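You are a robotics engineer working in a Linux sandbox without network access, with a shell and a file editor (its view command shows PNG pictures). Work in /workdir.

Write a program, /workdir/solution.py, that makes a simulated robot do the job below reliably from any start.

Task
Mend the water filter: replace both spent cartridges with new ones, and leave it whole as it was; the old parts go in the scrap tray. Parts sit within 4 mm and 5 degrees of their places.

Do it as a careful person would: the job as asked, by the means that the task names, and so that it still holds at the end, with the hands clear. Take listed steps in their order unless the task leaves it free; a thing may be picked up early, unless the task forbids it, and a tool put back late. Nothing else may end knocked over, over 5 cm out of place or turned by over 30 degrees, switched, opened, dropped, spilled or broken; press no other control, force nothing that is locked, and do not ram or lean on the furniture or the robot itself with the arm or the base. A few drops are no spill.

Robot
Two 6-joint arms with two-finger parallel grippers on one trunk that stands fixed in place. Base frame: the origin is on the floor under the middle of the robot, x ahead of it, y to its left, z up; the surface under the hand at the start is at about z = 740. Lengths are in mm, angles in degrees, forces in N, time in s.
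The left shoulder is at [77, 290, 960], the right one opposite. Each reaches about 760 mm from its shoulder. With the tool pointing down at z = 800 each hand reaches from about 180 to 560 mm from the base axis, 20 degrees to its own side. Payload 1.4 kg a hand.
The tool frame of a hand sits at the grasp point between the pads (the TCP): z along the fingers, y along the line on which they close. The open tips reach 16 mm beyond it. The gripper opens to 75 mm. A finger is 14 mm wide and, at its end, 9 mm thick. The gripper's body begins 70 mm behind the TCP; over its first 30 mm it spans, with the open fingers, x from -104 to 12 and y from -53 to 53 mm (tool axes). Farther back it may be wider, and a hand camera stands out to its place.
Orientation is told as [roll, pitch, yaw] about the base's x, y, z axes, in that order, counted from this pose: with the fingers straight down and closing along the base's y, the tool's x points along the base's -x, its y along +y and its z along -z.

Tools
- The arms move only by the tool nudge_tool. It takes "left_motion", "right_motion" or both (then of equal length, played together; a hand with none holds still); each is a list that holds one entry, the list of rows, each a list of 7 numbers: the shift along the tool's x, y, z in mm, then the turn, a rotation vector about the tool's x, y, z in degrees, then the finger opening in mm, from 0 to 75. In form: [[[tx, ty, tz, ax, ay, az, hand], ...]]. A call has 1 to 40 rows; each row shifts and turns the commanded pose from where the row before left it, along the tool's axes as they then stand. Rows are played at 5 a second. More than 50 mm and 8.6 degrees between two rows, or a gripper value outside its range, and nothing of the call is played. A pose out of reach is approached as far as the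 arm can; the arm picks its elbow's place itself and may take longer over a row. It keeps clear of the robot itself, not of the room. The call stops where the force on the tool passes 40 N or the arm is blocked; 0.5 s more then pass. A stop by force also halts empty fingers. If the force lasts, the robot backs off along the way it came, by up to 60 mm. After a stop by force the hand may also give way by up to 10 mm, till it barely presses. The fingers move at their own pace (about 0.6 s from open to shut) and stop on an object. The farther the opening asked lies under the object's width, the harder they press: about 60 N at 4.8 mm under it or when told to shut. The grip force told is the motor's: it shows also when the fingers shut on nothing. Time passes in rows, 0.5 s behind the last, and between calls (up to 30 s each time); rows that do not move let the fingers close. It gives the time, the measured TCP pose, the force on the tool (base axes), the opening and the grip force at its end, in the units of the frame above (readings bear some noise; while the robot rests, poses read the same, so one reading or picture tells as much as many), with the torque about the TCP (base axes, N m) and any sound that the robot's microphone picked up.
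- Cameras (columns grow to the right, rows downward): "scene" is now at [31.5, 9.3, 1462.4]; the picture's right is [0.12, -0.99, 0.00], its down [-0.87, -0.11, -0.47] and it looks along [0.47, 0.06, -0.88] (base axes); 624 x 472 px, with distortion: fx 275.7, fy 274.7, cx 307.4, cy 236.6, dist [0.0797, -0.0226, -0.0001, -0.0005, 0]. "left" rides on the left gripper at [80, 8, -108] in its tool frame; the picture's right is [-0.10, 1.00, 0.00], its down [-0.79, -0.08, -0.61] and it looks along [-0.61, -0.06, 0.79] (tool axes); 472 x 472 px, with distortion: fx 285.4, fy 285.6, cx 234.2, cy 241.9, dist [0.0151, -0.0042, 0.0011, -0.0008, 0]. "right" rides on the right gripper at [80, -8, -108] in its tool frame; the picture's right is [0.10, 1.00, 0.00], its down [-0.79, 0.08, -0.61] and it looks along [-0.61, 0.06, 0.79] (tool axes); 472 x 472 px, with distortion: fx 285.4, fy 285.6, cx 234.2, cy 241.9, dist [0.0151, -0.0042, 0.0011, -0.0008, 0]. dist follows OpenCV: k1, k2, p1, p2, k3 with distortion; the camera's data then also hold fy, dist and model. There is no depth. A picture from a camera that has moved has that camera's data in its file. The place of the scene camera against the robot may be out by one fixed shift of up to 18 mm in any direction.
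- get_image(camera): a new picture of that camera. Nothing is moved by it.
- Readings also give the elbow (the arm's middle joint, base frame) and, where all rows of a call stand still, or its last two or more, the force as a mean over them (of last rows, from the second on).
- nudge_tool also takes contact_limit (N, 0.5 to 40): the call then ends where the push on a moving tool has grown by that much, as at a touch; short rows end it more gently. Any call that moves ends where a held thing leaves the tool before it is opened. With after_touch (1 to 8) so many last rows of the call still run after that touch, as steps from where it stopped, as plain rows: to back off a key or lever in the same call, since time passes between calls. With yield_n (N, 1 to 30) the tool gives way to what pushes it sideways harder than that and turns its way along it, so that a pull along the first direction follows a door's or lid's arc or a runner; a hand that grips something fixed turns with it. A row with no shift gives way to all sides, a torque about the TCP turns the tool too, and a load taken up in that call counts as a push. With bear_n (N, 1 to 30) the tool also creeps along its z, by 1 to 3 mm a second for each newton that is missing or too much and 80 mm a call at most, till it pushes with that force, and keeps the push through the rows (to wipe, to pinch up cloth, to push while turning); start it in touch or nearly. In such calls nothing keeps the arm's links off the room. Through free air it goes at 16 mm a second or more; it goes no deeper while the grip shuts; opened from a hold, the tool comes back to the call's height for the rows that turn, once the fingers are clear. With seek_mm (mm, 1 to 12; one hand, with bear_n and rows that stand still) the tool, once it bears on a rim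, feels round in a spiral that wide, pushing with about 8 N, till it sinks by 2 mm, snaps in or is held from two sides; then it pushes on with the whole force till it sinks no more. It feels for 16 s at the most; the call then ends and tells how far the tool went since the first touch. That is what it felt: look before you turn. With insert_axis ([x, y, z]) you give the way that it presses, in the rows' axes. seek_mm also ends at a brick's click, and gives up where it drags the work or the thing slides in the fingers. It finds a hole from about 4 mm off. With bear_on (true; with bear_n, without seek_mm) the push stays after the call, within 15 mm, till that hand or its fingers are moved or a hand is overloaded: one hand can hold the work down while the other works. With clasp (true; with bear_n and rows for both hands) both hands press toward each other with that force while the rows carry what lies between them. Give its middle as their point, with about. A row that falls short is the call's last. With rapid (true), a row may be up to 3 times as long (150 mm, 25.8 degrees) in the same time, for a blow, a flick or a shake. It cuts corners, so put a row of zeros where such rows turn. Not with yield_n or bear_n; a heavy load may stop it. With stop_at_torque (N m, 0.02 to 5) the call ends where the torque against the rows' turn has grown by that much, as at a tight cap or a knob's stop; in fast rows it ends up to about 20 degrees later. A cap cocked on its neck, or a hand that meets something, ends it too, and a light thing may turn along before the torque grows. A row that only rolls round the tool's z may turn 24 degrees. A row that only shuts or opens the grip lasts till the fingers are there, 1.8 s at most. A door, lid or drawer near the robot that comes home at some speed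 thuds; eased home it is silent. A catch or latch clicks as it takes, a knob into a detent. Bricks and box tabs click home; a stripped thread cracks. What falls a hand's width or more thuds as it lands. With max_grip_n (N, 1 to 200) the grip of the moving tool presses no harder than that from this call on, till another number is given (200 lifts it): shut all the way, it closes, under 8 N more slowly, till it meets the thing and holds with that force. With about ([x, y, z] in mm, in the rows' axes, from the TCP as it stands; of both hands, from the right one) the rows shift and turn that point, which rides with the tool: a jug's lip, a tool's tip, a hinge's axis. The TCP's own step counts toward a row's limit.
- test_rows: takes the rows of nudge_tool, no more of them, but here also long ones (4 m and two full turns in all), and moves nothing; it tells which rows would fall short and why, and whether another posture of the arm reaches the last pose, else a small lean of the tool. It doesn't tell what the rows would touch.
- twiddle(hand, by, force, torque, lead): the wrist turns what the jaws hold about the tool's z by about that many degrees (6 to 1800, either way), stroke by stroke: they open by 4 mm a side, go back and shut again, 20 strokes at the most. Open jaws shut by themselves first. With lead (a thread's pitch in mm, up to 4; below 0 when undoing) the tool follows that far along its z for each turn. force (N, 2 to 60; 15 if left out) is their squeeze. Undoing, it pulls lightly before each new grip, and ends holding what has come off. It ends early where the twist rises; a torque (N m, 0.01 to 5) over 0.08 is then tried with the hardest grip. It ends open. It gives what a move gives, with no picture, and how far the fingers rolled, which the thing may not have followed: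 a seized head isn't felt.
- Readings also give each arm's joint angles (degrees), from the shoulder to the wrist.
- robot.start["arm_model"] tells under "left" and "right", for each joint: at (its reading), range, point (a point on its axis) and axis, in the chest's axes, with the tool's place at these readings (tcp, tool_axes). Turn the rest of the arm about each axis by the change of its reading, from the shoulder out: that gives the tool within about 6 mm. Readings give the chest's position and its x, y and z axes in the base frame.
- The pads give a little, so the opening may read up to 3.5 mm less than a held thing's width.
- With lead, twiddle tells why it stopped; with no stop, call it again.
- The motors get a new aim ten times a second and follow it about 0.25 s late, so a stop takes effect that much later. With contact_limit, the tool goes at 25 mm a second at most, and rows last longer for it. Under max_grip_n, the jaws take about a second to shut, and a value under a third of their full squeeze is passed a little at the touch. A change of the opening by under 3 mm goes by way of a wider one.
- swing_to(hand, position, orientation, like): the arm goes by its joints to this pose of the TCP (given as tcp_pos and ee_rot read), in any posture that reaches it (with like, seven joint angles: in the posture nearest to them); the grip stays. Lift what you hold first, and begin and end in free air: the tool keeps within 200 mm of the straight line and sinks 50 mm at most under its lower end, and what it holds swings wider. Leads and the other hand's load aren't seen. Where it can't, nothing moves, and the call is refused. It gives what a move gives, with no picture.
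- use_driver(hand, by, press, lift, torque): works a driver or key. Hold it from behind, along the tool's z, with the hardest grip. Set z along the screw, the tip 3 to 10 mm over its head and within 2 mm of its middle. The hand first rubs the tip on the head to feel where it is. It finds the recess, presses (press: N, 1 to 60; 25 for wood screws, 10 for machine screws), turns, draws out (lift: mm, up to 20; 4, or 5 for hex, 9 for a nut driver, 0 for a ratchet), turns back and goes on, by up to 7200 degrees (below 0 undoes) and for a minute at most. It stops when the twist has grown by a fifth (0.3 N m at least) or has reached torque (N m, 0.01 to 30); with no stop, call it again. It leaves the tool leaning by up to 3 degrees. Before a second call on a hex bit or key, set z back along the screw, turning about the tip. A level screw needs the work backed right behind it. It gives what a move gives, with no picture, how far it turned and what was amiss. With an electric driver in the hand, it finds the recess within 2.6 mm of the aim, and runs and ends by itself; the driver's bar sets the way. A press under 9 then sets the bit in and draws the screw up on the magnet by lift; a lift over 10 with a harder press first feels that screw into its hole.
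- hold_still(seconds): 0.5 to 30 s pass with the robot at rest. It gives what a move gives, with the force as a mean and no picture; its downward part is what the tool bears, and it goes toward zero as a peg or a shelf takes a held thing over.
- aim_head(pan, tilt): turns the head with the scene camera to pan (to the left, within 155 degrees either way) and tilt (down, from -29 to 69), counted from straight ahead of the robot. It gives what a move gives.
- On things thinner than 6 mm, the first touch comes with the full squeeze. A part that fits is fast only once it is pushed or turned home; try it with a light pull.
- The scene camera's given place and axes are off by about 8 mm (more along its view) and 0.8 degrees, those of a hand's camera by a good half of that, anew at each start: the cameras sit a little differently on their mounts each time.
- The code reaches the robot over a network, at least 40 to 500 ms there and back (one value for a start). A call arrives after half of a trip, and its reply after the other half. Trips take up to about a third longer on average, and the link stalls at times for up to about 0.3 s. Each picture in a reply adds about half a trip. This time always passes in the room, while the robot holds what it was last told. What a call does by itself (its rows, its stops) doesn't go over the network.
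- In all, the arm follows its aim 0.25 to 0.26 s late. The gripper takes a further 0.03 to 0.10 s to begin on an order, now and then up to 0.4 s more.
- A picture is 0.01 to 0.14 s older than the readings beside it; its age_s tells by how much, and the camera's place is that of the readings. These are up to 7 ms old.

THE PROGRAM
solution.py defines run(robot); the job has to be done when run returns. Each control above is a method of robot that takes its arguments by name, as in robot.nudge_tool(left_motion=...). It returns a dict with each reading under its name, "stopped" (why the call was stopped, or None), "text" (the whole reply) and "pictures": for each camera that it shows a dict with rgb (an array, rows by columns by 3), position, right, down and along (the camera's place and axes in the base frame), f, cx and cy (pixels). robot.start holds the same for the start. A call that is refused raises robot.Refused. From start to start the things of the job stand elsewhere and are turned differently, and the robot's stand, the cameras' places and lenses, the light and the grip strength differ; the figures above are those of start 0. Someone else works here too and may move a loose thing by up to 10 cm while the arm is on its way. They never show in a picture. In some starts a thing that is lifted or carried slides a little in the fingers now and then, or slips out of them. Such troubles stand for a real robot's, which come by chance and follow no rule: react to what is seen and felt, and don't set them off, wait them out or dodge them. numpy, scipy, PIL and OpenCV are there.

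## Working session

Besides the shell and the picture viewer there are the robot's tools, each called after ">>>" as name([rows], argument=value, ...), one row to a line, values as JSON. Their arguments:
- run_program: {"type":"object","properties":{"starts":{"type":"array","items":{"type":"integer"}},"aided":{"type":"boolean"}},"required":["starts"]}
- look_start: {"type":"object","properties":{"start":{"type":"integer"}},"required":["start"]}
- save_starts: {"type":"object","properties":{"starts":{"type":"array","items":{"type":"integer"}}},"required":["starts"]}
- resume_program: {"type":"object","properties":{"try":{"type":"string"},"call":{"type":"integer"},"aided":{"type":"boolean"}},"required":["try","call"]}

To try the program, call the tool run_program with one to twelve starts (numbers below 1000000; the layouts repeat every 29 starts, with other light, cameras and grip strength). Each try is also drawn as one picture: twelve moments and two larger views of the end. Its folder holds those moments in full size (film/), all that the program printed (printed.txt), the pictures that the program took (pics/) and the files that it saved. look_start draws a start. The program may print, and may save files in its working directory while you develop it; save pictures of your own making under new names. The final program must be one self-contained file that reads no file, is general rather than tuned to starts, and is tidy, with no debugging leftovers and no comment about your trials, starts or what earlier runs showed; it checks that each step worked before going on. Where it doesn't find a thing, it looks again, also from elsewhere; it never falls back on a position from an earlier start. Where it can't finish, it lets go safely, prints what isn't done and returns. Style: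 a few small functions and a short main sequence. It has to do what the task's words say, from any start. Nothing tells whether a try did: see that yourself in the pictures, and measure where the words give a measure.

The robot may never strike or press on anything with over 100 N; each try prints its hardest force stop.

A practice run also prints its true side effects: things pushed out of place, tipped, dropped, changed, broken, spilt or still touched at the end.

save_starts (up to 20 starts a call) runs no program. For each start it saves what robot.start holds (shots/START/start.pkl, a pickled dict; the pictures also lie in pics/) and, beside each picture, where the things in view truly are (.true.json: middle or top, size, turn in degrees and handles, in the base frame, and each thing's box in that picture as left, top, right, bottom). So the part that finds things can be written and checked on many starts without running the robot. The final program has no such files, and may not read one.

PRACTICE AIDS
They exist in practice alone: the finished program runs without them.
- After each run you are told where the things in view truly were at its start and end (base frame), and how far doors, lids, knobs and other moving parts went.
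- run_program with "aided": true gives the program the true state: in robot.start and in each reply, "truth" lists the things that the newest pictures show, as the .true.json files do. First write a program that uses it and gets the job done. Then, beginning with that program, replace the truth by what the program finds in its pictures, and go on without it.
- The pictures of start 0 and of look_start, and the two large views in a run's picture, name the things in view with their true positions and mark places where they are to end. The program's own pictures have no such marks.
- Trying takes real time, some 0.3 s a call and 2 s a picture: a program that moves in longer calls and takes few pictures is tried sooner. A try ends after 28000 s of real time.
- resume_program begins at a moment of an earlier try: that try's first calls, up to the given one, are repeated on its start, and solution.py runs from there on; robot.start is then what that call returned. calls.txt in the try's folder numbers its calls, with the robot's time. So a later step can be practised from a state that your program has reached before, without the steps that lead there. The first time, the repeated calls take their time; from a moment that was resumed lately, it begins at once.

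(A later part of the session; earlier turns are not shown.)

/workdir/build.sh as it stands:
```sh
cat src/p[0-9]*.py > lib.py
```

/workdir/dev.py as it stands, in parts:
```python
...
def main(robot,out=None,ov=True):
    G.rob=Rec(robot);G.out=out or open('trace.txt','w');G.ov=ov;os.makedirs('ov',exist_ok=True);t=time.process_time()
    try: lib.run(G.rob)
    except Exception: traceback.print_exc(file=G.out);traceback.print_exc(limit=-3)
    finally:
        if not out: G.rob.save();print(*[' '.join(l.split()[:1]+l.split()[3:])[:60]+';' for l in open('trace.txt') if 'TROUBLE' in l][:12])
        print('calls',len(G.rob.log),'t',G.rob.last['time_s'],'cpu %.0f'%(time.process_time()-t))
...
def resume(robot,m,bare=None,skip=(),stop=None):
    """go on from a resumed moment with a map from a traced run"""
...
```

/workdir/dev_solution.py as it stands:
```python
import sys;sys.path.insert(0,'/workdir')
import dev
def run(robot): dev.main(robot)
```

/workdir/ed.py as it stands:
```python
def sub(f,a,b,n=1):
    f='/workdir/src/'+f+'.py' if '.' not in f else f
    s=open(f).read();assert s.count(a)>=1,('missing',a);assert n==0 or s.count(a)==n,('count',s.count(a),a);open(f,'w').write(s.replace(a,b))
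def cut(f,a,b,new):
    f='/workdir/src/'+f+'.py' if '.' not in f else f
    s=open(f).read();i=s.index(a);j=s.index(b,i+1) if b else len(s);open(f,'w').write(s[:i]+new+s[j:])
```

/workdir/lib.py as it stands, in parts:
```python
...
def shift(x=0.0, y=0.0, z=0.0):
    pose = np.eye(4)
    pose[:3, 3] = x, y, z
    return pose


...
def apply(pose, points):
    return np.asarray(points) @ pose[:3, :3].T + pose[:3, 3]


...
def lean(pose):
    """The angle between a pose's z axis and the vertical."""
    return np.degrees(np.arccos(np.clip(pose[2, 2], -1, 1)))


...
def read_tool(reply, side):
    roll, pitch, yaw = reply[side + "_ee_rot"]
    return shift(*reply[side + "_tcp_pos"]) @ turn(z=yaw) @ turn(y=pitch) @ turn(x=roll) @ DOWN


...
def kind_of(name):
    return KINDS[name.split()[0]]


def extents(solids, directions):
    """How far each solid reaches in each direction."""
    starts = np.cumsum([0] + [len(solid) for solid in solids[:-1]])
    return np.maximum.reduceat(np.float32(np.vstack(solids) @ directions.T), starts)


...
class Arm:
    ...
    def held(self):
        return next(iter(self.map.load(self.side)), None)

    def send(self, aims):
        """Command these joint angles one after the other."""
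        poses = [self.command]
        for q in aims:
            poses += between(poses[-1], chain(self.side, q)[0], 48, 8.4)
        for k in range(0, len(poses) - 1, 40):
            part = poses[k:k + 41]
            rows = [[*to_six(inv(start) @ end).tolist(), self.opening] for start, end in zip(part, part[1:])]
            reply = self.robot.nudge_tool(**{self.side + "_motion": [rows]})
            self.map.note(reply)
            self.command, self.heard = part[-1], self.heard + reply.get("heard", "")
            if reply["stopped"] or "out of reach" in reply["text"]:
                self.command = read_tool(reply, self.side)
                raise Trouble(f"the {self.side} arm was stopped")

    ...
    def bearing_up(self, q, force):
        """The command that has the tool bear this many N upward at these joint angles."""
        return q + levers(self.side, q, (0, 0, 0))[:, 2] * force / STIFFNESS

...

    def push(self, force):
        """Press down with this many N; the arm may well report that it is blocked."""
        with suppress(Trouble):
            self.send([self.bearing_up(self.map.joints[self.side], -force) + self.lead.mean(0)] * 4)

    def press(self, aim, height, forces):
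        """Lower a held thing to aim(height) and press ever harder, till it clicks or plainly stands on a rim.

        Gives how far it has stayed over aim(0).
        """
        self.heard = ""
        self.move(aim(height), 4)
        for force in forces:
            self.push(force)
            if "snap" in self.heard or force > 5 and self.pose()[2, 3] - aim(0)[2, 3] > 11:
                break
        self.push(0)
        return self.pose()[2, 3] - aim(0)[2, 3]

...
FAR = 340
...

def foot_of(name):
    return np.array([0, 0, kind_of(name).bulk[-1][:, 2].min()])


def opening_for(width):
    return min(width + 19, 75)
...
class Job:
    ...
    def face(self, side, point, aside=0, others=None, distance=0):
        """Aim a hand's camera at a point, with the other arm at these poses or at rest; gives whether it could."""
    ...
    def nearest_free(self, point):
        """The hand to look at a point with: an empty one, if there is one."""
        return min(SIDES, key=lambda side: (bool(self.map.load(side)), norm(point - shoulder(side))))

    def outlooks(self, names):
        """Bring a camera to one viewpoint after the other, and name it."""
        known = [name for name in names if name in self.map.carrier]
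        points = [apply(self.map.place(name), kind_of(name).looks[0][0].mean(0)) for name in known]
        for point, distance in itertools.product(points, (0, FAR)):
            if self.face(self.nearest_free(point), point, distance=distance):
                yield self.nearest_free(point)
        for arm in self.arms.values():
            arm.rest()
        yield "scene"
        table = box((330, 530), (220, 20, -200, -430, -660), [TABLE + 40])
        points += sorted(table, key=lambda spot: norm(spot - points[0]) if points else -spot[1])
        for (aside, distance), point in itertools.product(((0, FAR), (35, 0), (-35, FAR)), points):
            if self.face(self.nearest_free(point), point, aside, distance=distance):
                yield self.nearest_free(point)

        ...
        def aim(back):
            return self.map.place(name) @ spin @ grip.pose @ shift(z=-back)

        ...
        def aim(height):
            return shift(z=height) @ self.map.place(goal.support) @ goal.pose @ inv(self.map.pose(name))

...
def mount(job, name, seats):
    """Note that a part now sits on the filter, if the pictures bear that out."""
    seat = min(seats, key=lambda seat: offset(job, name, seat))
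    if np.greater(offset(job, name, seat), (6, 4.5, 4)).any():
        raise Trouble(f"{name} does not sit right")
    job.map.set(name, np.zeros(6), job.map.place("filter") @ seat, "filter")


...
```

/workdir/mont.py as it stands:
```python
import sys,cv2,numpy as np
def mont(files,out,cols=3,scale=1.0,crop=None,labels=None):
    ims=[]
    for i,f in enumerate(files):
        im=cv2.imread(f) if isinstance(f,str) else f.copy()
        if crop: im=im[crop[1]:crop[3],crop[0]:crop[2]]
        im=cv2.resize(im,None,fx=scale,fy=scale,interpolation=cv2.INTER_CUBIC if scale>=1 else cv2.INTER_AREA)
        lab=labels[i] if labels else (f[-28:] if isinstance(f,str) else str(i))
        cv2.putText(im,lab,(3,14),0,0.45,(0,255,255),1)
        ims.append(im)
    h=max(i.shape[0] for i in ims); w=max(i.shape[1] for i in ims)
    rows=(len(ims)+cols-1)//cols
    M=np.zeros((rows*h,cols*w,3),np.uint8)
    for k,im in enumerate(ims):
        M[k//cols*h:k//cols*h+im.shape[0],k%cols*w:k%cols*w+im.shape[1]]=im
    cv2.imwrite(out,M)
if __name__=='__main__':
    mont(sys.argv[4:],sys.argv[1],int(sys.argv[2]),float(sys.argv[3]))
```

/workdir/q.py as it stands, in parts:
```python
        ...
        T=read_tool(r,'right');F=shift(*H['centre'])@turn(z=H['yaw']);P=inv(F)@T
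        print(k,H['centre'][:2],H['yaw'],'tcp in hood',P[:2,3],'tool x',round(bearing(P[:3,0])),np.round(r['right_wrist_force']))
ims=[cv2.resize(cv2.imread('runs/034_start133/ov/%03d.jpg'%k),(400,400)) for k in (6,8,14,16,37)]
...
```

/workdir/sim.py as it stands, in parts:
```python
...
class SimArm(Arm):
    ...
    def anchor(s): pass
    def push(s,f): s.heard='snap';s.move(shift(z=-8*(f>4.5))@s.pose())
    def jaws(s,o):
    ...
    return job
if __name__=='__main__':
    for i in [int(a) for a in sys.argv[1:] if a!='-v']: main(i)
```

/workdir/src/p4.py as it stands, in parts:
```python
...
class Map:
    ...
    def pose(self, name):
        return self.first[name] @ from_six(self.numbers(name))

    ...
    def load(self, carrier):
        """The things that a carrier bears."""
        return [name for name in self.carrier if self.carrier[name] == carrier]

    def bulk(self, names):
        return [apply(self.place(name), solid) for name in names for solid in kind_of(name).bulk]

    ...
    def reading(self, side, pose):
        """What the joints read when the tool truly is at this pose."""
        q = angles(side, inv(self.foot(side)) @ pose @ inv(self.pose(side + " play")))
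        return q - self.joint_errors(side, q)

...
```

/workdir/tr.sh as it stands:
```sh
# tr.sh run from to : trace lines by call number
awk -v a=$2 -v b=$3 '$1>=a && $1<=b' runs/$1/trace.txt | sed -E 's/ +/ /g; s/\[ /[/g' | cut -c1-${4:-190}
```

>>> resume_program(try="033_start133", call=191, aided=true)

```text
start 133: the program ran to its end; ended at 660 s after 131 calls; force stops 0; side effects: none; picture: runs/035_start133/film.png
truly, at the start (base frame, mm): water filter middle [482.0, -112.0, 828.0], turned -63.0 degrees; filter hood middle [476.0, -90.0, 839.0], turned -63.0 degrees; fresh cartridge middle [427.0, 63.0, 794.0], turned 111.0 degrees; fresh cartridge middle [442.0, 138.0, 794.0], turned 174.0 degrees; spent cartridge middle [460.0, -57.0, 825.0], turned -63.0 degrees; spent cartridge middle [493.0, -124.0, 825.0], turned -63.0 degrees; filter scrap top [485.0, -340.0, 744.0], turned -90.0 degrees; scrap tray middle [485.0, -340.0, 755.0], turned -90.0 degrees; filter leaflet middle [714.0, -99.0, 873.0], turned -91.0 degrees
truly, at the end (base frame, mm): water filter middle [481.0, -112.0, 828.0], turned -63.0 degrees; filter hood middle [477.0, -90.0, 839.0], turned 117.0 degrees; fresh cartridge middle [492.0, -124.0, 825.0], turned 48.0 degrees; fresh cartridge middle [459.0, -58.0, 825.0], turned 142.0 degrees; spent cartridge middle [545.0, -338.0, 766.0], turned -1.0 degrees; spent cartridge middle [426.0, -330.0, 766.0], turned 0.0 degrees; filter scrap top [485.0, -340.0, 744.0], turned -90.0 degrees; scrap tray middle [485.0, -340.0, 755.0], turned -90.0 degrees
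19 no hand can take hood; 47 no hand can take hood; 83 no hand can take hood;
calls 132 t 659.8 cpu 31
```

```bash
cd /workdir && sh tr.sh 035_start133 0 146 150 | grep 'grasp\|release\|shove\|TROUBLE\|DOUBT\|mount' | head -40;  python3 - <<'E'
import pickle,numpy as np
L=pickle.load(open('runs/035_start133/log.pkl','rb'))
last=None
for k,(n,kw,r) in enumerate(L[:90]):
    for t in r.get('truth',[]) or []:
        if 'hood' in t['name']:
            s=str((t['centre'],t['yaw'],t['tilt'])).replace('.0','').replace(' ','')
            if s!=last: print(k,s,end=' ')
            last=s
E
```

```text
 3 420 =look scene fir try let DOUBT {'hood'} ERR 
 6 430 shove_hood [328.8 -577.3 769.3] h159 l90
 19 461 =shove_hood [371.2 -587. 769.6] h-176 l90
 19 461 TROUBLE no hand can take hood
 25 468 grasp right hood (309,-590,774 t40 h4) grip (-0,5,139 t50 h-90)
 44 512 release hood at [513.8 -637.3 738.8] lean 1
 47 516 TROUBLE no hand can take hood
 51 521 grasp right hood (512,-636,880 t30 h-30) grip (-0,3,141 t30 h-90)
 80 571 release hood at [318.6 -680.1 739.4] lean 0
 83 575 TROUBLE no hand can take hood
 87 580 grasp right hood (318,-675,880 t40 h-60) grip (-0,4,140 t40 h-90)
106 617 =look left let fr2 DOUBT {'tray'} ERR 
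108 621 =look right fir hod[in hand [-0.1 4.5 141.7] l0] hor fr2 DOUBT {'tray'} ERR 
109 621 =look left fir let fr2 DOUBT {'tray', 'spent 1'} ERR 
111 624 =look right fir hod(-1,-1,1|0)[in hand [-0.1 4.5 141.7] l0] let fr2 DOUBT {'tray', 'spent 1'} ERR 
112 624 =look left let fr2 DOUBT {'tray', 'spent 1'} ERR 
114 628 =look right fir hod[in hand [-0.2 4.7 141.8] l0] let fr2 DOUBT {'tray', 'spent 1'} ERR 
115 628 =look left hod[in hand [-0. 4.6 142.3] l0] let fr2 DOUBT {'tray', 'spent 1'} ERR 
121 641 release hood at [475.5 -84.2 768.1] lean 0
124 644 =look right fir hod fr2 DOUBT {'tray', 'spent 1'} ERR 
125 644 =look left hod let fr2 DOUBT {'tray', 'spent 1'} ERR 
125 644 mount hood [array([2.2, 0.6, 0.2])]
0 ([324,-579,770],-112,90) 12 ([332,-580,770],-108,90) 13 ([341,-583,770],-104,90) 14 ([350,-585,770],-100,90) 15 ([359,-587,770],-95,90) 16 ([367,-588,770],-91,90) 17 ([376,-588,770],-86,90) 34 ([375,-585,791],-86,90) 35 ([376,-588,820],-86,88) 37 ([515,-644,865],59,1) 38 ([515,-645,865],60,1) 40 ([516,-644,826],59,1) 42 ([518,-646,815],59,1) 43 ([513,-642,811],60,1) 45 ([512,-641,809],60,0) 66 ([512,-642,810],60,0) 67 ([512,-642,836],60,0) 68 ([512,-642,864],60,0) 70 ([318,-681,860],30,1) 73 ([316,-679,820],30,1) 76 ([317,-681,823],30,0) 78 ([318,-682,810],30,0) 81 ([318,-682,809],30,0) 
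```

```bash
cd /workdir && python3 - <<'E'
import pickle,sys
sys.path.insert(0,'.')
import lib
pickle.dump(pickle.loads(pickle.load(open('runs/033_start135/states.pkl','rb'))[146]),open('v/m135.pkl','wb'))
E
cat > solution.py <<'E'
import sys;sys.path.insert(0,'/workdir')
import dev,pickle
def run(robot):
    m=pickle.load(open('/workdir/v/m135.pkl','rb'))[0]
    dev.resume(robot,m)
E
```

```text
(no output)
```

>>> resume_program(try="033_start135", call=145, aided=true)

```text
start 135: the program ran to its end; ended at 1400 s after 450 calls; force stops 0; side effects: none; picture: runs/036_start135/film.png
truly, at the start (base frame, mm): water filter middle [436.0, -8.0, 828.0], turned -111.0 degrees; filter hood middle [448.0, 10.0, 839.0], turned -111.0 degrees; fresh cartridge middle [406.0, 241.0, 794.0], turned -30.0 degrees; fresh cartridge middle [365.0, 164.0, 794.0], turned -57.0 degrees; spent cartridge middle [461.0, 45.0, 825.0], turned -111.0 degrees; spent cartridge middle [435.0, -24.0, 825.0], turned -111.0 degrees; filter scrap top [435.0, -240.0, 744.0], turned -90.0 degrees; cartridge holder middle [470.0, 200.0, 751.0], turned -90.0 degrees; scrap tray middle [435.0, -240.0, 755.0], turned -90.0 degrees; filter leaflet middle [664.0, -15.0, 873.0], turned -90.0 degrees
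truly, at the end (base frame, mm): water filter middle [436.0, -8.0, 828.0], turned -111.0 degrees; filter hood middle [561.0, -441.0, 809.0], turned 173.0 degrees; fresh cartridge middle [406.0, 241.0, 794.0], turned -30.0 degrees; fresh cartridge middle [365.0, 164.0, 794.0], turned -57.0 degrees; spent cartridge middle [461.0, 45.0, 825.0], turned -111.0 degrees; filter scrap top [438.0, -265.0, 744.0], turned -90.0 degrees; scrap tray middle [438.0, -265.0, 755.0], turned -90.0 degrees; cartridge holder middle [470.0, 200.0, 751.0], turned -90.0 degrees
Traceback (most recent call last):
  File "/workdir/off.py", line 12, in picture
    s.view=_pic(s,camera);return s.view
           ~~~~^^^^^^^^^^
  File "/workdir/lib.py", line 653, in picture
    return View(camera, self.robot.get_image(camera=camera)["pictures"][camera])
                        ~~~~~~~~~~~~~~~~~~~~^^^^^^^^^^^^^^^
  File "/workdir/dev.py", line 16, in f
    if len(s.log)>G.limit: raise RuntimeError('call limit')
                           ^^^^^^^^^^^^^^^^^^^^^^^^^^^^^^^^
RuntimeError: call limit
88 not found: spent 1; 176 not found: spent 1; 264 not found: spent 1; 352 not found: spent 1; 440 not found: spent 1;
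calls 451 t 1399.4 cpu 219
```

```bash
cd /workdir && sh tr.sh 036_start135 0 14 150; python3 - <<'E'
import pickle,numpy as np,cv2
L=pickle.load(open('runs/036_start135/log.pkl','rb'))
last=None
for k,(n,kw,r) in enumerate(L):
    s=str([(t['centre'],t.get('tilt')) for t in r.get('truth',[]) or [] if 'spent' in t['name'] or 'tray' in t['name']]).replace('.0','').replace(' ','')
    if s!=last and k<12: print(k,s)
    last=s
E
```

```text
 3 314 =look scene fir try(3,-24,0|0) let hor fr1 fr2 DOUBT {'spent 1', 'hood'} ERR 
 3 314 take_off_hood 
 4 318 =travel (496,-417,1024 t25 h-15) r miss [-1.3 -2.2 2.8] [0.1 -0. 0. ] F[-1 -1 1] w74.8
 5 318 =look right hod let DOUBT {'spent 1'} ERR 
 5 318 scrap spent 1
 6 322 =travel (420,-245,939 t25 h9) r miss [-0.8 -0.3 -0.9] [-0.4 0.6 -0.2] F[0 0 -1] w74.8
 7 322 =look right fir try let DOUBT {'spent 1'} ERR 
 8 326 =travel (288,-265,1064 t25 h9) r miss [-1.2 -0.1 1.2] [-0.2 -0.5 -0. ] F[-1 -1 -2] w74.8
 9 326 =look right fir hod try let hor DOUBT {'spent 1'} ERR 
 10 330 =travel (250,-420,1040 t10 h-30) r miss [-1.8 -0.5 -2.3] [0.1 0.6 -0.1] F[-2 1 -2] w74.8
 11 330 =look scene fir hod try let hor fr1 fr2 DOUBT {'spent 1'} ERR 
 12 335 =travel (288,-265,1064 t25 h9) r miss [-2.1 0.6 1.9] [-0.4 -0.1 0.1] F[-1 -1 0] w74.8
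 13 335 =look right fir hod try let hor DOUBT {'spent 1'} ERR 
 14 337 =travel (329,-243,1059 t25 h12) r miss [-1.8 -0.5 -4.8] [-0.2 1. 0.3] F[0 0 -2] w74.8
0 [([461,45,825],0),([170,25,68],90),([438,-265,755],0)]
```

View /workdir/runs/036_start135/film.png

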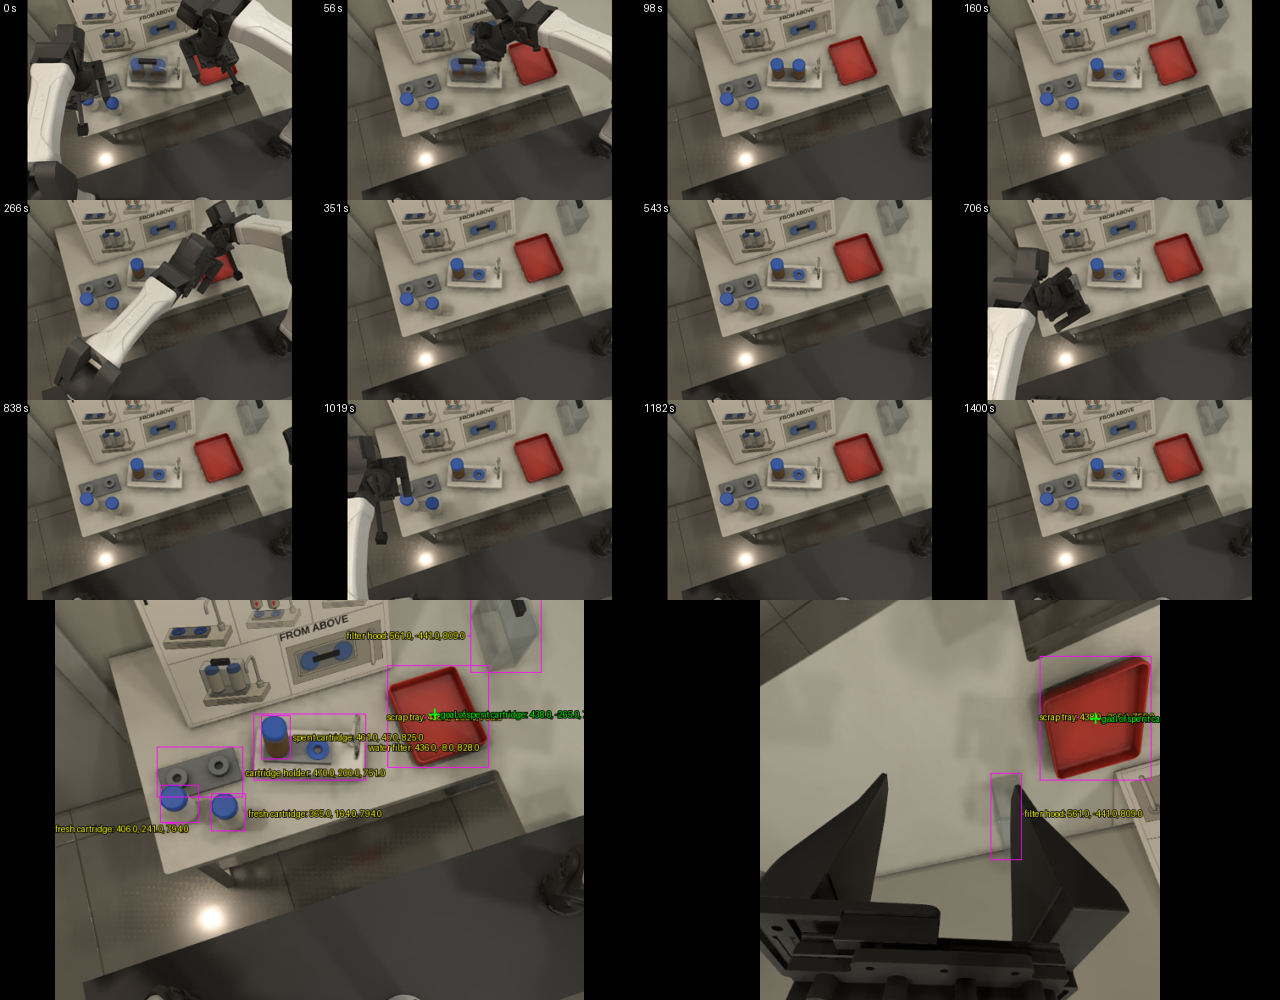

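```bash
cd /workdir && cat > e.py <<'E'
from ed import *
sub('p8','''        for (aside, distance), point in itertools.product(((0, FAR), (35, 0), (-35, FAR)), points):
            if self.face(self.nearest_free(point), point, aside, distance=distance):
''','''        aside, distance = ((0, FAR), (35, 0), (-35, FAR))[self.troubles % 3]
        for point in points:
            if self.face(self.nearest_free(point), point, aside, distance=distance):
''')
E
python3 e.py; sh build.sh; cat > solution.py <<'E'
import sys;sys.path.insert(0,'/workdir')
import dev,lib,numpy as np
ts=lib.tray_spots
def spots(job,name):
    g=ts(job,name)
    if name=='spent 1': return [x for x in g if 2<=x.cost<3.2 and abs(x.pose[0,3])<1] or g
    return [x for x in g if x.cost>=5 and abs(x.pose[0,3])>30 and lib.lean(x.pose)<1] if job.troubles==0 else g
lib.tray_spots=spots
lib.install=lambda job:None
lib.put_on_hood=lambda job:None
def run(robot): dev.main(robot)
E
```

```text
(no output)
```

>>> run_program(starts=[135,133,130,131], aided=true)

```text
start 135: the program ran to its end; ended at 281 s after 126 calls; force stops 0; side effects: none; picture: runs/037_start135/film.png
truly, at the start (base frame, mm): water filter middle [436.0, -8.0, 828.0], turned -111.0 degrees; filter hood middle [448.0, 10.0, 839.0], turned -111.0 degrees; fresh cartridge middle [406.0, 241.0, 794.0], turned -30.0 degrees; fresh cartridge middle [365.0, 164.0, 794.0], turned -57.0 degrees; spent cartridge middle [461.0, 45.0, 825.0], turned -111.0 degrees; spent cartridge middle [435.0, -24.0, 825.0], turned -111.0 degrees; filter scrap top [435.0, -240.0, 744.0], turned -90.0 degrees; cartridge holder middle [470.0, 200.0, 751.0], turned -90.0 degrees; scrap tray middle [435.0, -240.0, 755.0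], turned -90.0 degrees; filter leaflet middle [664.0, -15.0, 873.0], turned -90.0 degrees
truly, at the end (base frame, mm): water filter middle [436.0, -8.0, 828.0], turned -111.0 degrees; filter hood middle [527.0, -565.0, 809.0], turned 153.0 degrees; fresh cartridge middle [406.0, 241.0, 794.0], turned -30.0 degrees; fresh cartridge middle [365.0, 164.0, 794.0], turned -57.0 degrees; spent cartridge middle [490.0, -276.0, 798.0], turned -135.0 degrees; spent cartridge middle [415.0, -196.0, 766.0], turned 92.0 degrees; filter scrap top [435.0, -240.0, 744.0], turned -90.0 degrees; scrap tray middle [435.0, -240.0, 755.0], turned -90.0 degrees; cartridge holder middle [470.0, 200.0, 751.0], turned -90.0 degrees

calls 127 t 281.0 cpu 53

start 133: the program ran to its end; ended at 276 s after 128 calls; force stops 0; side effects: none; picture: runs/037_start133/film.png
truly, at the start (base frame, mm): water filter middle [482.0, -112.0, 828.0], turned -63.0 degrees; filter hood middle [476.0, -90.0, 839.0], turned -63.0 degrees; fresh cartridge middle [427.0, 63.0, 794.0], turned 111.0 degrees; fresh cartridge middle [442.0, 138.0, 794.0], turned 174.0 degrees; spent cartridge middle [460.0, -57.0, 825.0], turned -63.0 degrees; spent cartridge middle [493.0, -124.0, 825.0], turned -63.0 degrees; filter scrap top [485.0, -340.0, 744.0], turned -90.0 degrees; scrap tray middle [485.0, -340.0, 755.0], turned -90.0 degrees; filter leaflet middle [714.0, -99.0, 873.0], turned -91.0 degrees
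truly, at the end (base frame, mm): water filter middle [482.0, -112.0, 828.0], turned -63.0 degrees; filter hood middle [353.0, -686.0, 809.0], turned -150.0 degrees; fresh cartridge middle [427.0, 63.0, 794.0], turned 111.0 degrees; fresh cartridge middle [442.0, 138.0, 794.0], turned 174.0 degrees; spent cartridge middle [539.0, -377.0, 798.0], turned -86.0 degrees; spent cartridge middle [471.0, -312.0, 766.0], turned -89.0 degrees; filter scrap top [485.0, -340.0, 744.0], turned -90.0 degrees; scrap tray middle [485.0, -340.0, 755.0], turned -90.0 degrees

calls 129 t 276.1 cpu 51

start 130: the program ran to its end; ended at 251 s after 108 calls; force stops 0; side effects: none; picture: runs/037_start130/film.png
truly, at the start (base frame, mm): water filter middle [338.0, -142.0, 828.0], turned -76.0 degrees; filter hood middle [338.0, -120.0, 839.0], turned -76.0 degrees; fresh cartridge middle [459.0, -46.0, 794.0], turned -22.0 degrees; fresh cartridge middle [321.0, 95.0, 794.0], turned 127.0 degrees; spent cartridge middle [328.0, -84.0, 825.0], turned -76.0 degrees; spent cartridge middle [347.0, -156.0, 825.0], turned -76.0 degrees; filter scrap top [385.0, -340.0, 744.0], turned -90.0 degrees; scrap tray middle [385.0, -340.0, 755.0], turned -90.0 degrees; cartridge holder middle [420.0, 100.0, 751.0], turned -90.0 degrees; filter leaflet middle [614.0, -115.0, 873.0], turned -90.0 degrees
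truly, at the end (base frame, mm): water filter middle [338.0, -142.0, 828.0], turned -76.0 degrees; filter hood middle [316.0, -679.0, 809.0], turned -150.0 degrees; fresh cartridge middle [459.0, -46.0, 794.0], turned -22.0 degrees; fresh cartridge middle [321.0, 95.0, 794.0], turned 127.0 degrees; spent cartridge middle [441.0, -376.0, 798.0], turned -121.0 degrees; spent cartridge middle [366.0, -295.0, 766.0], turned -90.0 degrees; filter scrap top [385.0, -340.0, 744.0], turned -90.0 degrees; scrap tray middle [385.0, -340.0, 755.0], turned -90.0 degrees

calls 109 t 251.1 cpu 52

start 131: the program ran to its end; ended at 301 s after 119 calls; force stops 0; side effects: none; picture: runs/037_start131/film.png
truly, at the start (base frame, mm): water filter middle [385.0, -124.0, 828.0], turned -87.0 degrees; filter hood middle [388.0, -103.0, 839.0], turned -87.0 degrees; fresh cartridge middle [512.0, -58.0, 794.0], turned -3.0 degrees; fresh cartridge middle [366.0, 54.0, 794.0], turned 32.0 degrees; spent cartridge middle [386.0, -66.0, 825.0], turned -87.0 degrees; spent cartridge middle [390.0, -139.0, 825.0], turned -87.0 degrees; filter scrap top [435.0, -340.0, 744.0], turned -90.0 degrees; scrap tray middle [435.0, -340.0, 755.0], turned -90.0 degrees; filter leaflet middle [666.0, -100.0, 873.0], turned -90.0 degrees; cartridge holder middle [470.0, 100.0, 751.0], turned -90.0 degrees
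truly, at the end (base frame, mm): water filter middle [385.0, -124.0, 828.0], turned -87.0 degrees; filter hood middle [319.0, -686.0, 809.0], turned -150.0 degrees; fresh cartridge middle [512.0, -58.0, 794.0], turned -3.0 degrees; fresh cartridge middle [366.0, 54.0, 794.0], turned 32.0 degrees; spent cartridge middle [491.0, -378.0, 798.0], turned -120.0 degrees; spent cartridge middle [417.0, -311.0, 766.0], turned -89.0 degrees; filter scrap top [435.0, -340.0, 744.0], turned -90.0 degrees; scrap tray middle [435.0, -340.0, 755.0], turned -90.0 degrees

calls 120 t 301.0 cpu 52
```

```bash
cd /workdir && cat fin.py; python3 fin.py 033; sh tr.sh 033_start139 0 300 140 | grep 'snap\|mount\|TROUBLE\|release\|grasp\|push' | tail -32
```

```text
"""final offsets from the truth in aided runs"""
import pickle,sys,glob,numpy as np,os
def R(a): a=np.radians(a);return np.array([[np.cos(a),-np.sin(a)],[np.sin(a),np.cos(a)]])
for d in sorted(sum([glob.glob('runs/%s*'%a) for a in sys.argv[1:]],[])):
    if not os.path.exists(d+'/log.pkl'): continue
    L=pickle.load(open(d+'/log.pkl','rb'));T=[r['truth'] for n,k,r in L if 'truth' in r]
    if not T: continue
    def get(T,n): return [t for t in T if t['name']==n]
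    t0=next(t for t in T if get(t,'water filter') and get(t,'filter hood') and len(get(t,'spent cartridge'))==2)
    t1=next((t for t in T[::-1] if get(t,'water filter') and get(t,'filter hood') and len(get(t,'fresh cartridge'))==2),None)
    def rel(T,t): f=get(T,'water filter')[0];return np.r_[R(-f['yaw'])@(np.array(t['centre'])-f['centre'])[:2],t['centre'][2]]
    out=[]
    for t in get(t1,'fresh cartridge'): out.append('%.1f/%d'%(min(np.linalg.norm(rel(t1,t)-rel(t0,s)) for s in get(t0,'spent cartridge')),t['tilt']))
    h=get(t1,'filter hood')[0];out.append('hood %.1f/%d/%d'%(np.linalg.norm(rel(t1,h)-rel(t0,get(t0,'filter hood')[0])),h['yaw']-get(t1,'water filter')[0]['yaw'],h['tilt']))
    f0,f1=get(t0,'water filter')[0],get(t1,'water filter')[0]
    out.append('filter %.0f/%d'%(np.linalg.norm(np.subtract(f0['centre'],f1['centre'])),f1['yaw']-f0['yaw']))
    print(d[5:],*out)
033_start130 1.4/1 1.0/1 hood 1.0/0/0 filter 0/0
033_start131 1.0/0 0.0/1 hood 1.4/0/0 filter 0/0
033_start132 1.0/1 1.0/0 hood 1.4/0/0 filter 0/0
033_start133 0.0/0 2.2/1 hood 639.6/-61/90 filter 1/0
033_start134 0.0/1 0.0/1 hood 1.0/-1/0 filter 0/0
033_start135 205.9/0 156.0/0 hood 464.9/284/0 filter 0/0
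033_start136 2.0/1 1.0/1 hood 1.0/0/0 filter 0/0
033_start137 1.4/1 1.0/0 hood 1.4/-1/0 filter 0/0
033_start138 2.0/2 0.4/0 hood 1.2/0/0 filter 4/3
033_start139 1.0/1 4.2/4 hood 2.0/0/0 filter 0/0
033_start140 0.0/0 0.0/0 hood 1.0/0/0 filter 0/0
033_start141 0.0/0 1.0/1 hood 2.2/0/0 filter 0/0
 45 104 grasp right spent 1 (429,47,855 t25 h89) grip (-2,0,-15 t25 h0)
 80 175 =push 3 z808.1 F[-3 0 0] w42.9
 81 177 =push 0 z808.8 F[-3 0 0] w42.9
 81 177 release spent 1 at [419.6 -163.8 814.6] lean 50
 86 194 grasp right spent 2 (430,121,855 t35 h44) grip (-2,0,-15 t35 h0)
115 255 =push 3 z804.9 F[3 0 1] w42.8
116 256 =push 0 z805.7 F[-1 0 0] w42.8
116 256 release spent 2 at [523. -165.4 814. ] lean 50
121 270 grasp left fresh 1 (538,67,824 t35 h-30) grip (-2,0,-15 t35 h0)
164 336 =push 5 z861.3 F[-1 1 3] w42.7
165 338 =push 9 z856.3 F[0 0 4] w42.7
166 339 =push 13 z852.1 F[-2 1 9] w42.7
167 341 !! None snap 
167 341 =push 17 z847.6 F[-2 1 13] w42.7
168 342 =push 0 z851.8 F[-3 2 0] w42.7
168 342 release fresh 1 at [429.9 49.8 869.3] lean 1
172 346 mount fresh 1 [array([2.1, 0.5, 1.3]), array([75.2, 0.5, 1.3])]
173 354 grasp left fresh 2 (587,234,782 t24 h-0) grip (-4,0,-50 t65 h0)
219 430 =push 5 z827.7 F[2 -1 0] w42.3
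220 431 =push 9 z823.9 F[2 -2 4] w42.3
221 433 =push 13 z820.5 F[3 -1 11] w42.3
222 434 !! None snap 
222 434 =push 17 z816.2 F[2 -1 13] w42.3
223 436 =push 0 z821.3 F[1 -1 0] w42.3
223 436 release fresh 2 at [430.4 122.5 869.2] lean 3
227 440 mount fresh 2 [array([4.8, 0.2, 3.4])]
228 448 grasp right hood (481,-560,881 t50 h-29) grip (-0,-5,139 t50 h90)
253 501 TROUBLE filter is not where it was
271 546 =push 3 z881.1 F[0 -1 1] w59.2
272 548 =push 0 z882.0 F[-2 1 -1] w59.2
272 548 release hood at [521.8 -519.8 740.4] lean 0
275 551 grasp right hood (516,-516,880 t50 h-31) grip (-0,-5,139 t50 h90)
```

```bash
cd /workdir && cat > ins.py <<'E'
"""cartridge truth during presses"""
from off import *
import glob,re
def presses(d):
    L=pickle.load(open(d+'/log.pkl','rb'))
    for k,(n,kw,r) in enumerate(L):
        if 'snap' in (r.get('heard') or ''): yield L,k,list(kw)[0].split('_')[0]
def near(r,s):
    ts=[t for t in r.get('truth',[]) if t['name']=='fresh cartridge']
    return min(ts,key=lambda t:norm(np.subtract(t['centre'],r[s+'_tcp_pos'])[:2])) if ts else None
if __name__=='__main__':
  if sys.argv[1]=='v':
    for L,k,s in presses('runs/'+sys.argv[2]):
        for j in range(k-int(sys.argv[3]),k+4):
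            n,kw,r=L[j]
            if n!='nudge_tool': continue
            t=near(r,s);T=read_tool(r,s)
            print(j,T[:3,3],'tilt %.1f'%(180-lean(T)),np.round(r[s+'_wrist_force']),t['centre'],t['tilt'],r.get('heard') or '')
  else:
    rows=[]
    for d in sorted(sum([glob.glob('runs/%s*'%a) for a in sys.argv[1:]],[])):
        try:
            for L,k,s in presses(d):
                t=near(L[k+3][2],s)
                if t: rows.append((180-lean(read_tool(L[k][2],s)),t['tilt'],t['centre'][2]))
        except Exception as e: pass
    rows=np.array(rows)
    for a,b in ((0,30),(30,42),(42,52),(52,62),(62,120)):
        x=rows[(rows[:,0]>=a)&(rows[:,0]<b)];print(a,b,len(x),np.bincount(x[:,1].astype(int)) if len(x) else '',np.unique(x[:,2],return_counts=True))
E
python3 ins.py v 033_start139 6; python3 ins.py 02 032 033
```

```text
161 [435.   45.2 879.4] tilt 37.2 [-0.  0. -1.] [437.0, 49.0, 845.0] 1 
162 [436.1  44.7 880.7] tilt 37.5 [-1.  1. -2.] [439.0, 49.0, 846.0] 0 
163 [437.9  43.3 870.6] tilt 37.7 [1. 0. 0.] [441.0, 48.0, 836.0] 0 
164 [435.7  44.6 868.5] tilt 37.0 [-1.  1.  3.] [439.0, 49.0, 835.0] 0 
165 [435.8  44.8 863.4] tilt 36.6 [-0. -0.  4.] [440.0, 48.0, 831.0] 1 
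166 [435.5  46.4 859.1] tilt 36.1 [-2.  1.  9.] [440.0, 48.0, 829.0] 1 
167 [435.5  46.8 854.5] tilt 35.6 [-2.  1. 13.] [440.0, 48.0, 825.0] 1 snap
168 [438.1  44.3 858.9] tilt 36.5 [-3.  2. -0.] [440.0, 48.0, 825.0] 1 
169 [437.6  44.4 858.7] tilt 36.4 [-4.  2. -1.] [440.0, 48.0, 825.0] 1 
170 [422.6  78.5 921.8] tilt 37.0 [-3.  1. -0.] [440.0, 48.0, 825.0] 1 
216 [436.  129.4 849.4] tilt 66.5 [ 0. -0. -2.] [440.0, 122.0, 847.0] 2 
217 [436.2 129.9 849.3] tilt 66.5 [-2. -0. -2.] [441.0, 122.0, 847.0] 2 
218 [437.2 129.4 837.1] tilt 66.6 [ 0. -1. -2.] [442.0, 121.0, 834.0] 1 
219 [437.1 130.7 835. ] tilt 66.1 [ 2. -1.  0.] [442.0, 121.0, 834.0] 2 
220 [437.4 130.7 831.3] tilt 65.0 [ 2. -2.  4.] [442.0, 120.0, 831.0] 3 
221 [436.2 129.8 827.9] tilt 64.0 [ 3. -1. 11.] [442.0, 120.0, 829.0] 3 
222 [435.3 129.6 823.5] tilt 63.1 [ 2. -1. 13.] [442.0, 119.0, 826.0] 4 snap
223 [437.5 128.6 828.7] tilt 64.0 [ 1. -1.  0.] [442.0, 119.0, 826.0] 4 
224 [437.6 128.8 828.5] tilt 64.0 [-0. -1.  1.] [442.0, 119.0, 826.0] 4 
225 [423.1 191.5 859.9] tilt 63.6 [-0. -0. -1.] [442.0, 119.0, 826.0] 4 
0 30 15 [6 9] (array([825.]), array([15]))
30 42 157 [54 97  5  1] (array([825., 826.]), array([156,   1]))
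42 52 7 [1 5 1] (array([825.]), array([7]))
52 62 1 [0 0 0 0 1] (array([826.]), array([1]))
62 120 8 [0 0 6 1 1] (array([825., 826.]), array([7, 1]))
```

```bash
cd /workdir && cat > e.py <<'E'
from ed import *
cut('p7','    def push(self, force):','    def press(','''    def push(self, force, pose):
        """Press down with this many N where a held thing stands, keeping the tool turned as in this pose."""
        foot = apply(self.map.pose(self.held()), foot_of(self.held()))
        q = self.map.reading(self.side, shift(*apply(self.pose(), foot) - apply(pose, foot)) @ pose)
        with suppress(Trouble):
            self.send([self.bearing_up(q, -force) + self.lead.mean(0)] * 4)

''')
sub('p7','self.push(force)','self.push(force, aim(0))')
sub('p7','self.push(0)','self.push(0, aim(0))')
sub('p8','''def foot_of(name):
    return np.array([0, 0, kind_of(name).bulk[-1][:, 2].min()])


''','')
sub('p2','''def extents(''','''def foot_of(name):
    return np.array([0, 0, kind_of(name).bulk[-1][:, 2].min()])


def extents(''')
sub('/workdir/sim.py','def push(s,f):','def push(s,f,p):')
E
python3 e.py; sh build.sh; cat runs/02[0-6]*/trace.txt runs/03[23]*/trace.txt | grep ' mount ' | python3 -c "
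import sys,re,numpy as np
R={'fresh':[],'hood':[]}
for l in sys.stdin:
    a=[[float(x) for x in m.split(',')] for m in re.findall(r'array\(\[([^\]]*)\]',l)]
    if a: R['hood' if 'hood' in l else 'fresh'].append(min(a))
for k,v in R.items():
    v=np.array(v);print(k,len(v));print(np.percentile(v,[50,90,97],axis=0).round(1));print(np.sort(v,0)[-6:].T)
"
```

```text
fresh 186
[[1.3 0.3 0.6]
 [2.7 1.  1.2]
 [3.8 1.2 1.9]]
[[4.3 4.4 4.6 4.6 4.8 5.1]
 [1.3 1.3 1.3 1.3 1.3 1.5]
 [2.  2.2 2.6 3.2 3.4 3.5]]
hood 91
[[1.4 1.5 0.5]
 [2.5 2.4 0.9]
 [3.  2.9 1.1]]
[[2.9 3.  3.  3.1 3.1 3.2]
 [2.7 2.8 2.8 3.1 3.2 3.3]
 [1.  1.1 1.1 1.2 1.6 1.8]]
```

```bash
cd /workdir && python3 - <<'E'
from ed import *
sub('p9','(6, 4.5, 4)','(5, 4.5, 3)')
E
sh build.sh; cp dev_solution.py solution.py; python3 sim.py 0 | cut -c1-200
```

```text
0 40s rows 1195 looks 69 ho:rw13 t30 h76 ->(477,-478) t30 h-30 l0| sp:r t15 h76 eye t40 h-63 ->(335,-251) t35 h90 l50| sp:r t35 h31 eye t40 h-55 ->(435,-251) t15 h90 l50| fr:r t35 h60 eye t40 h-40 ->(
```

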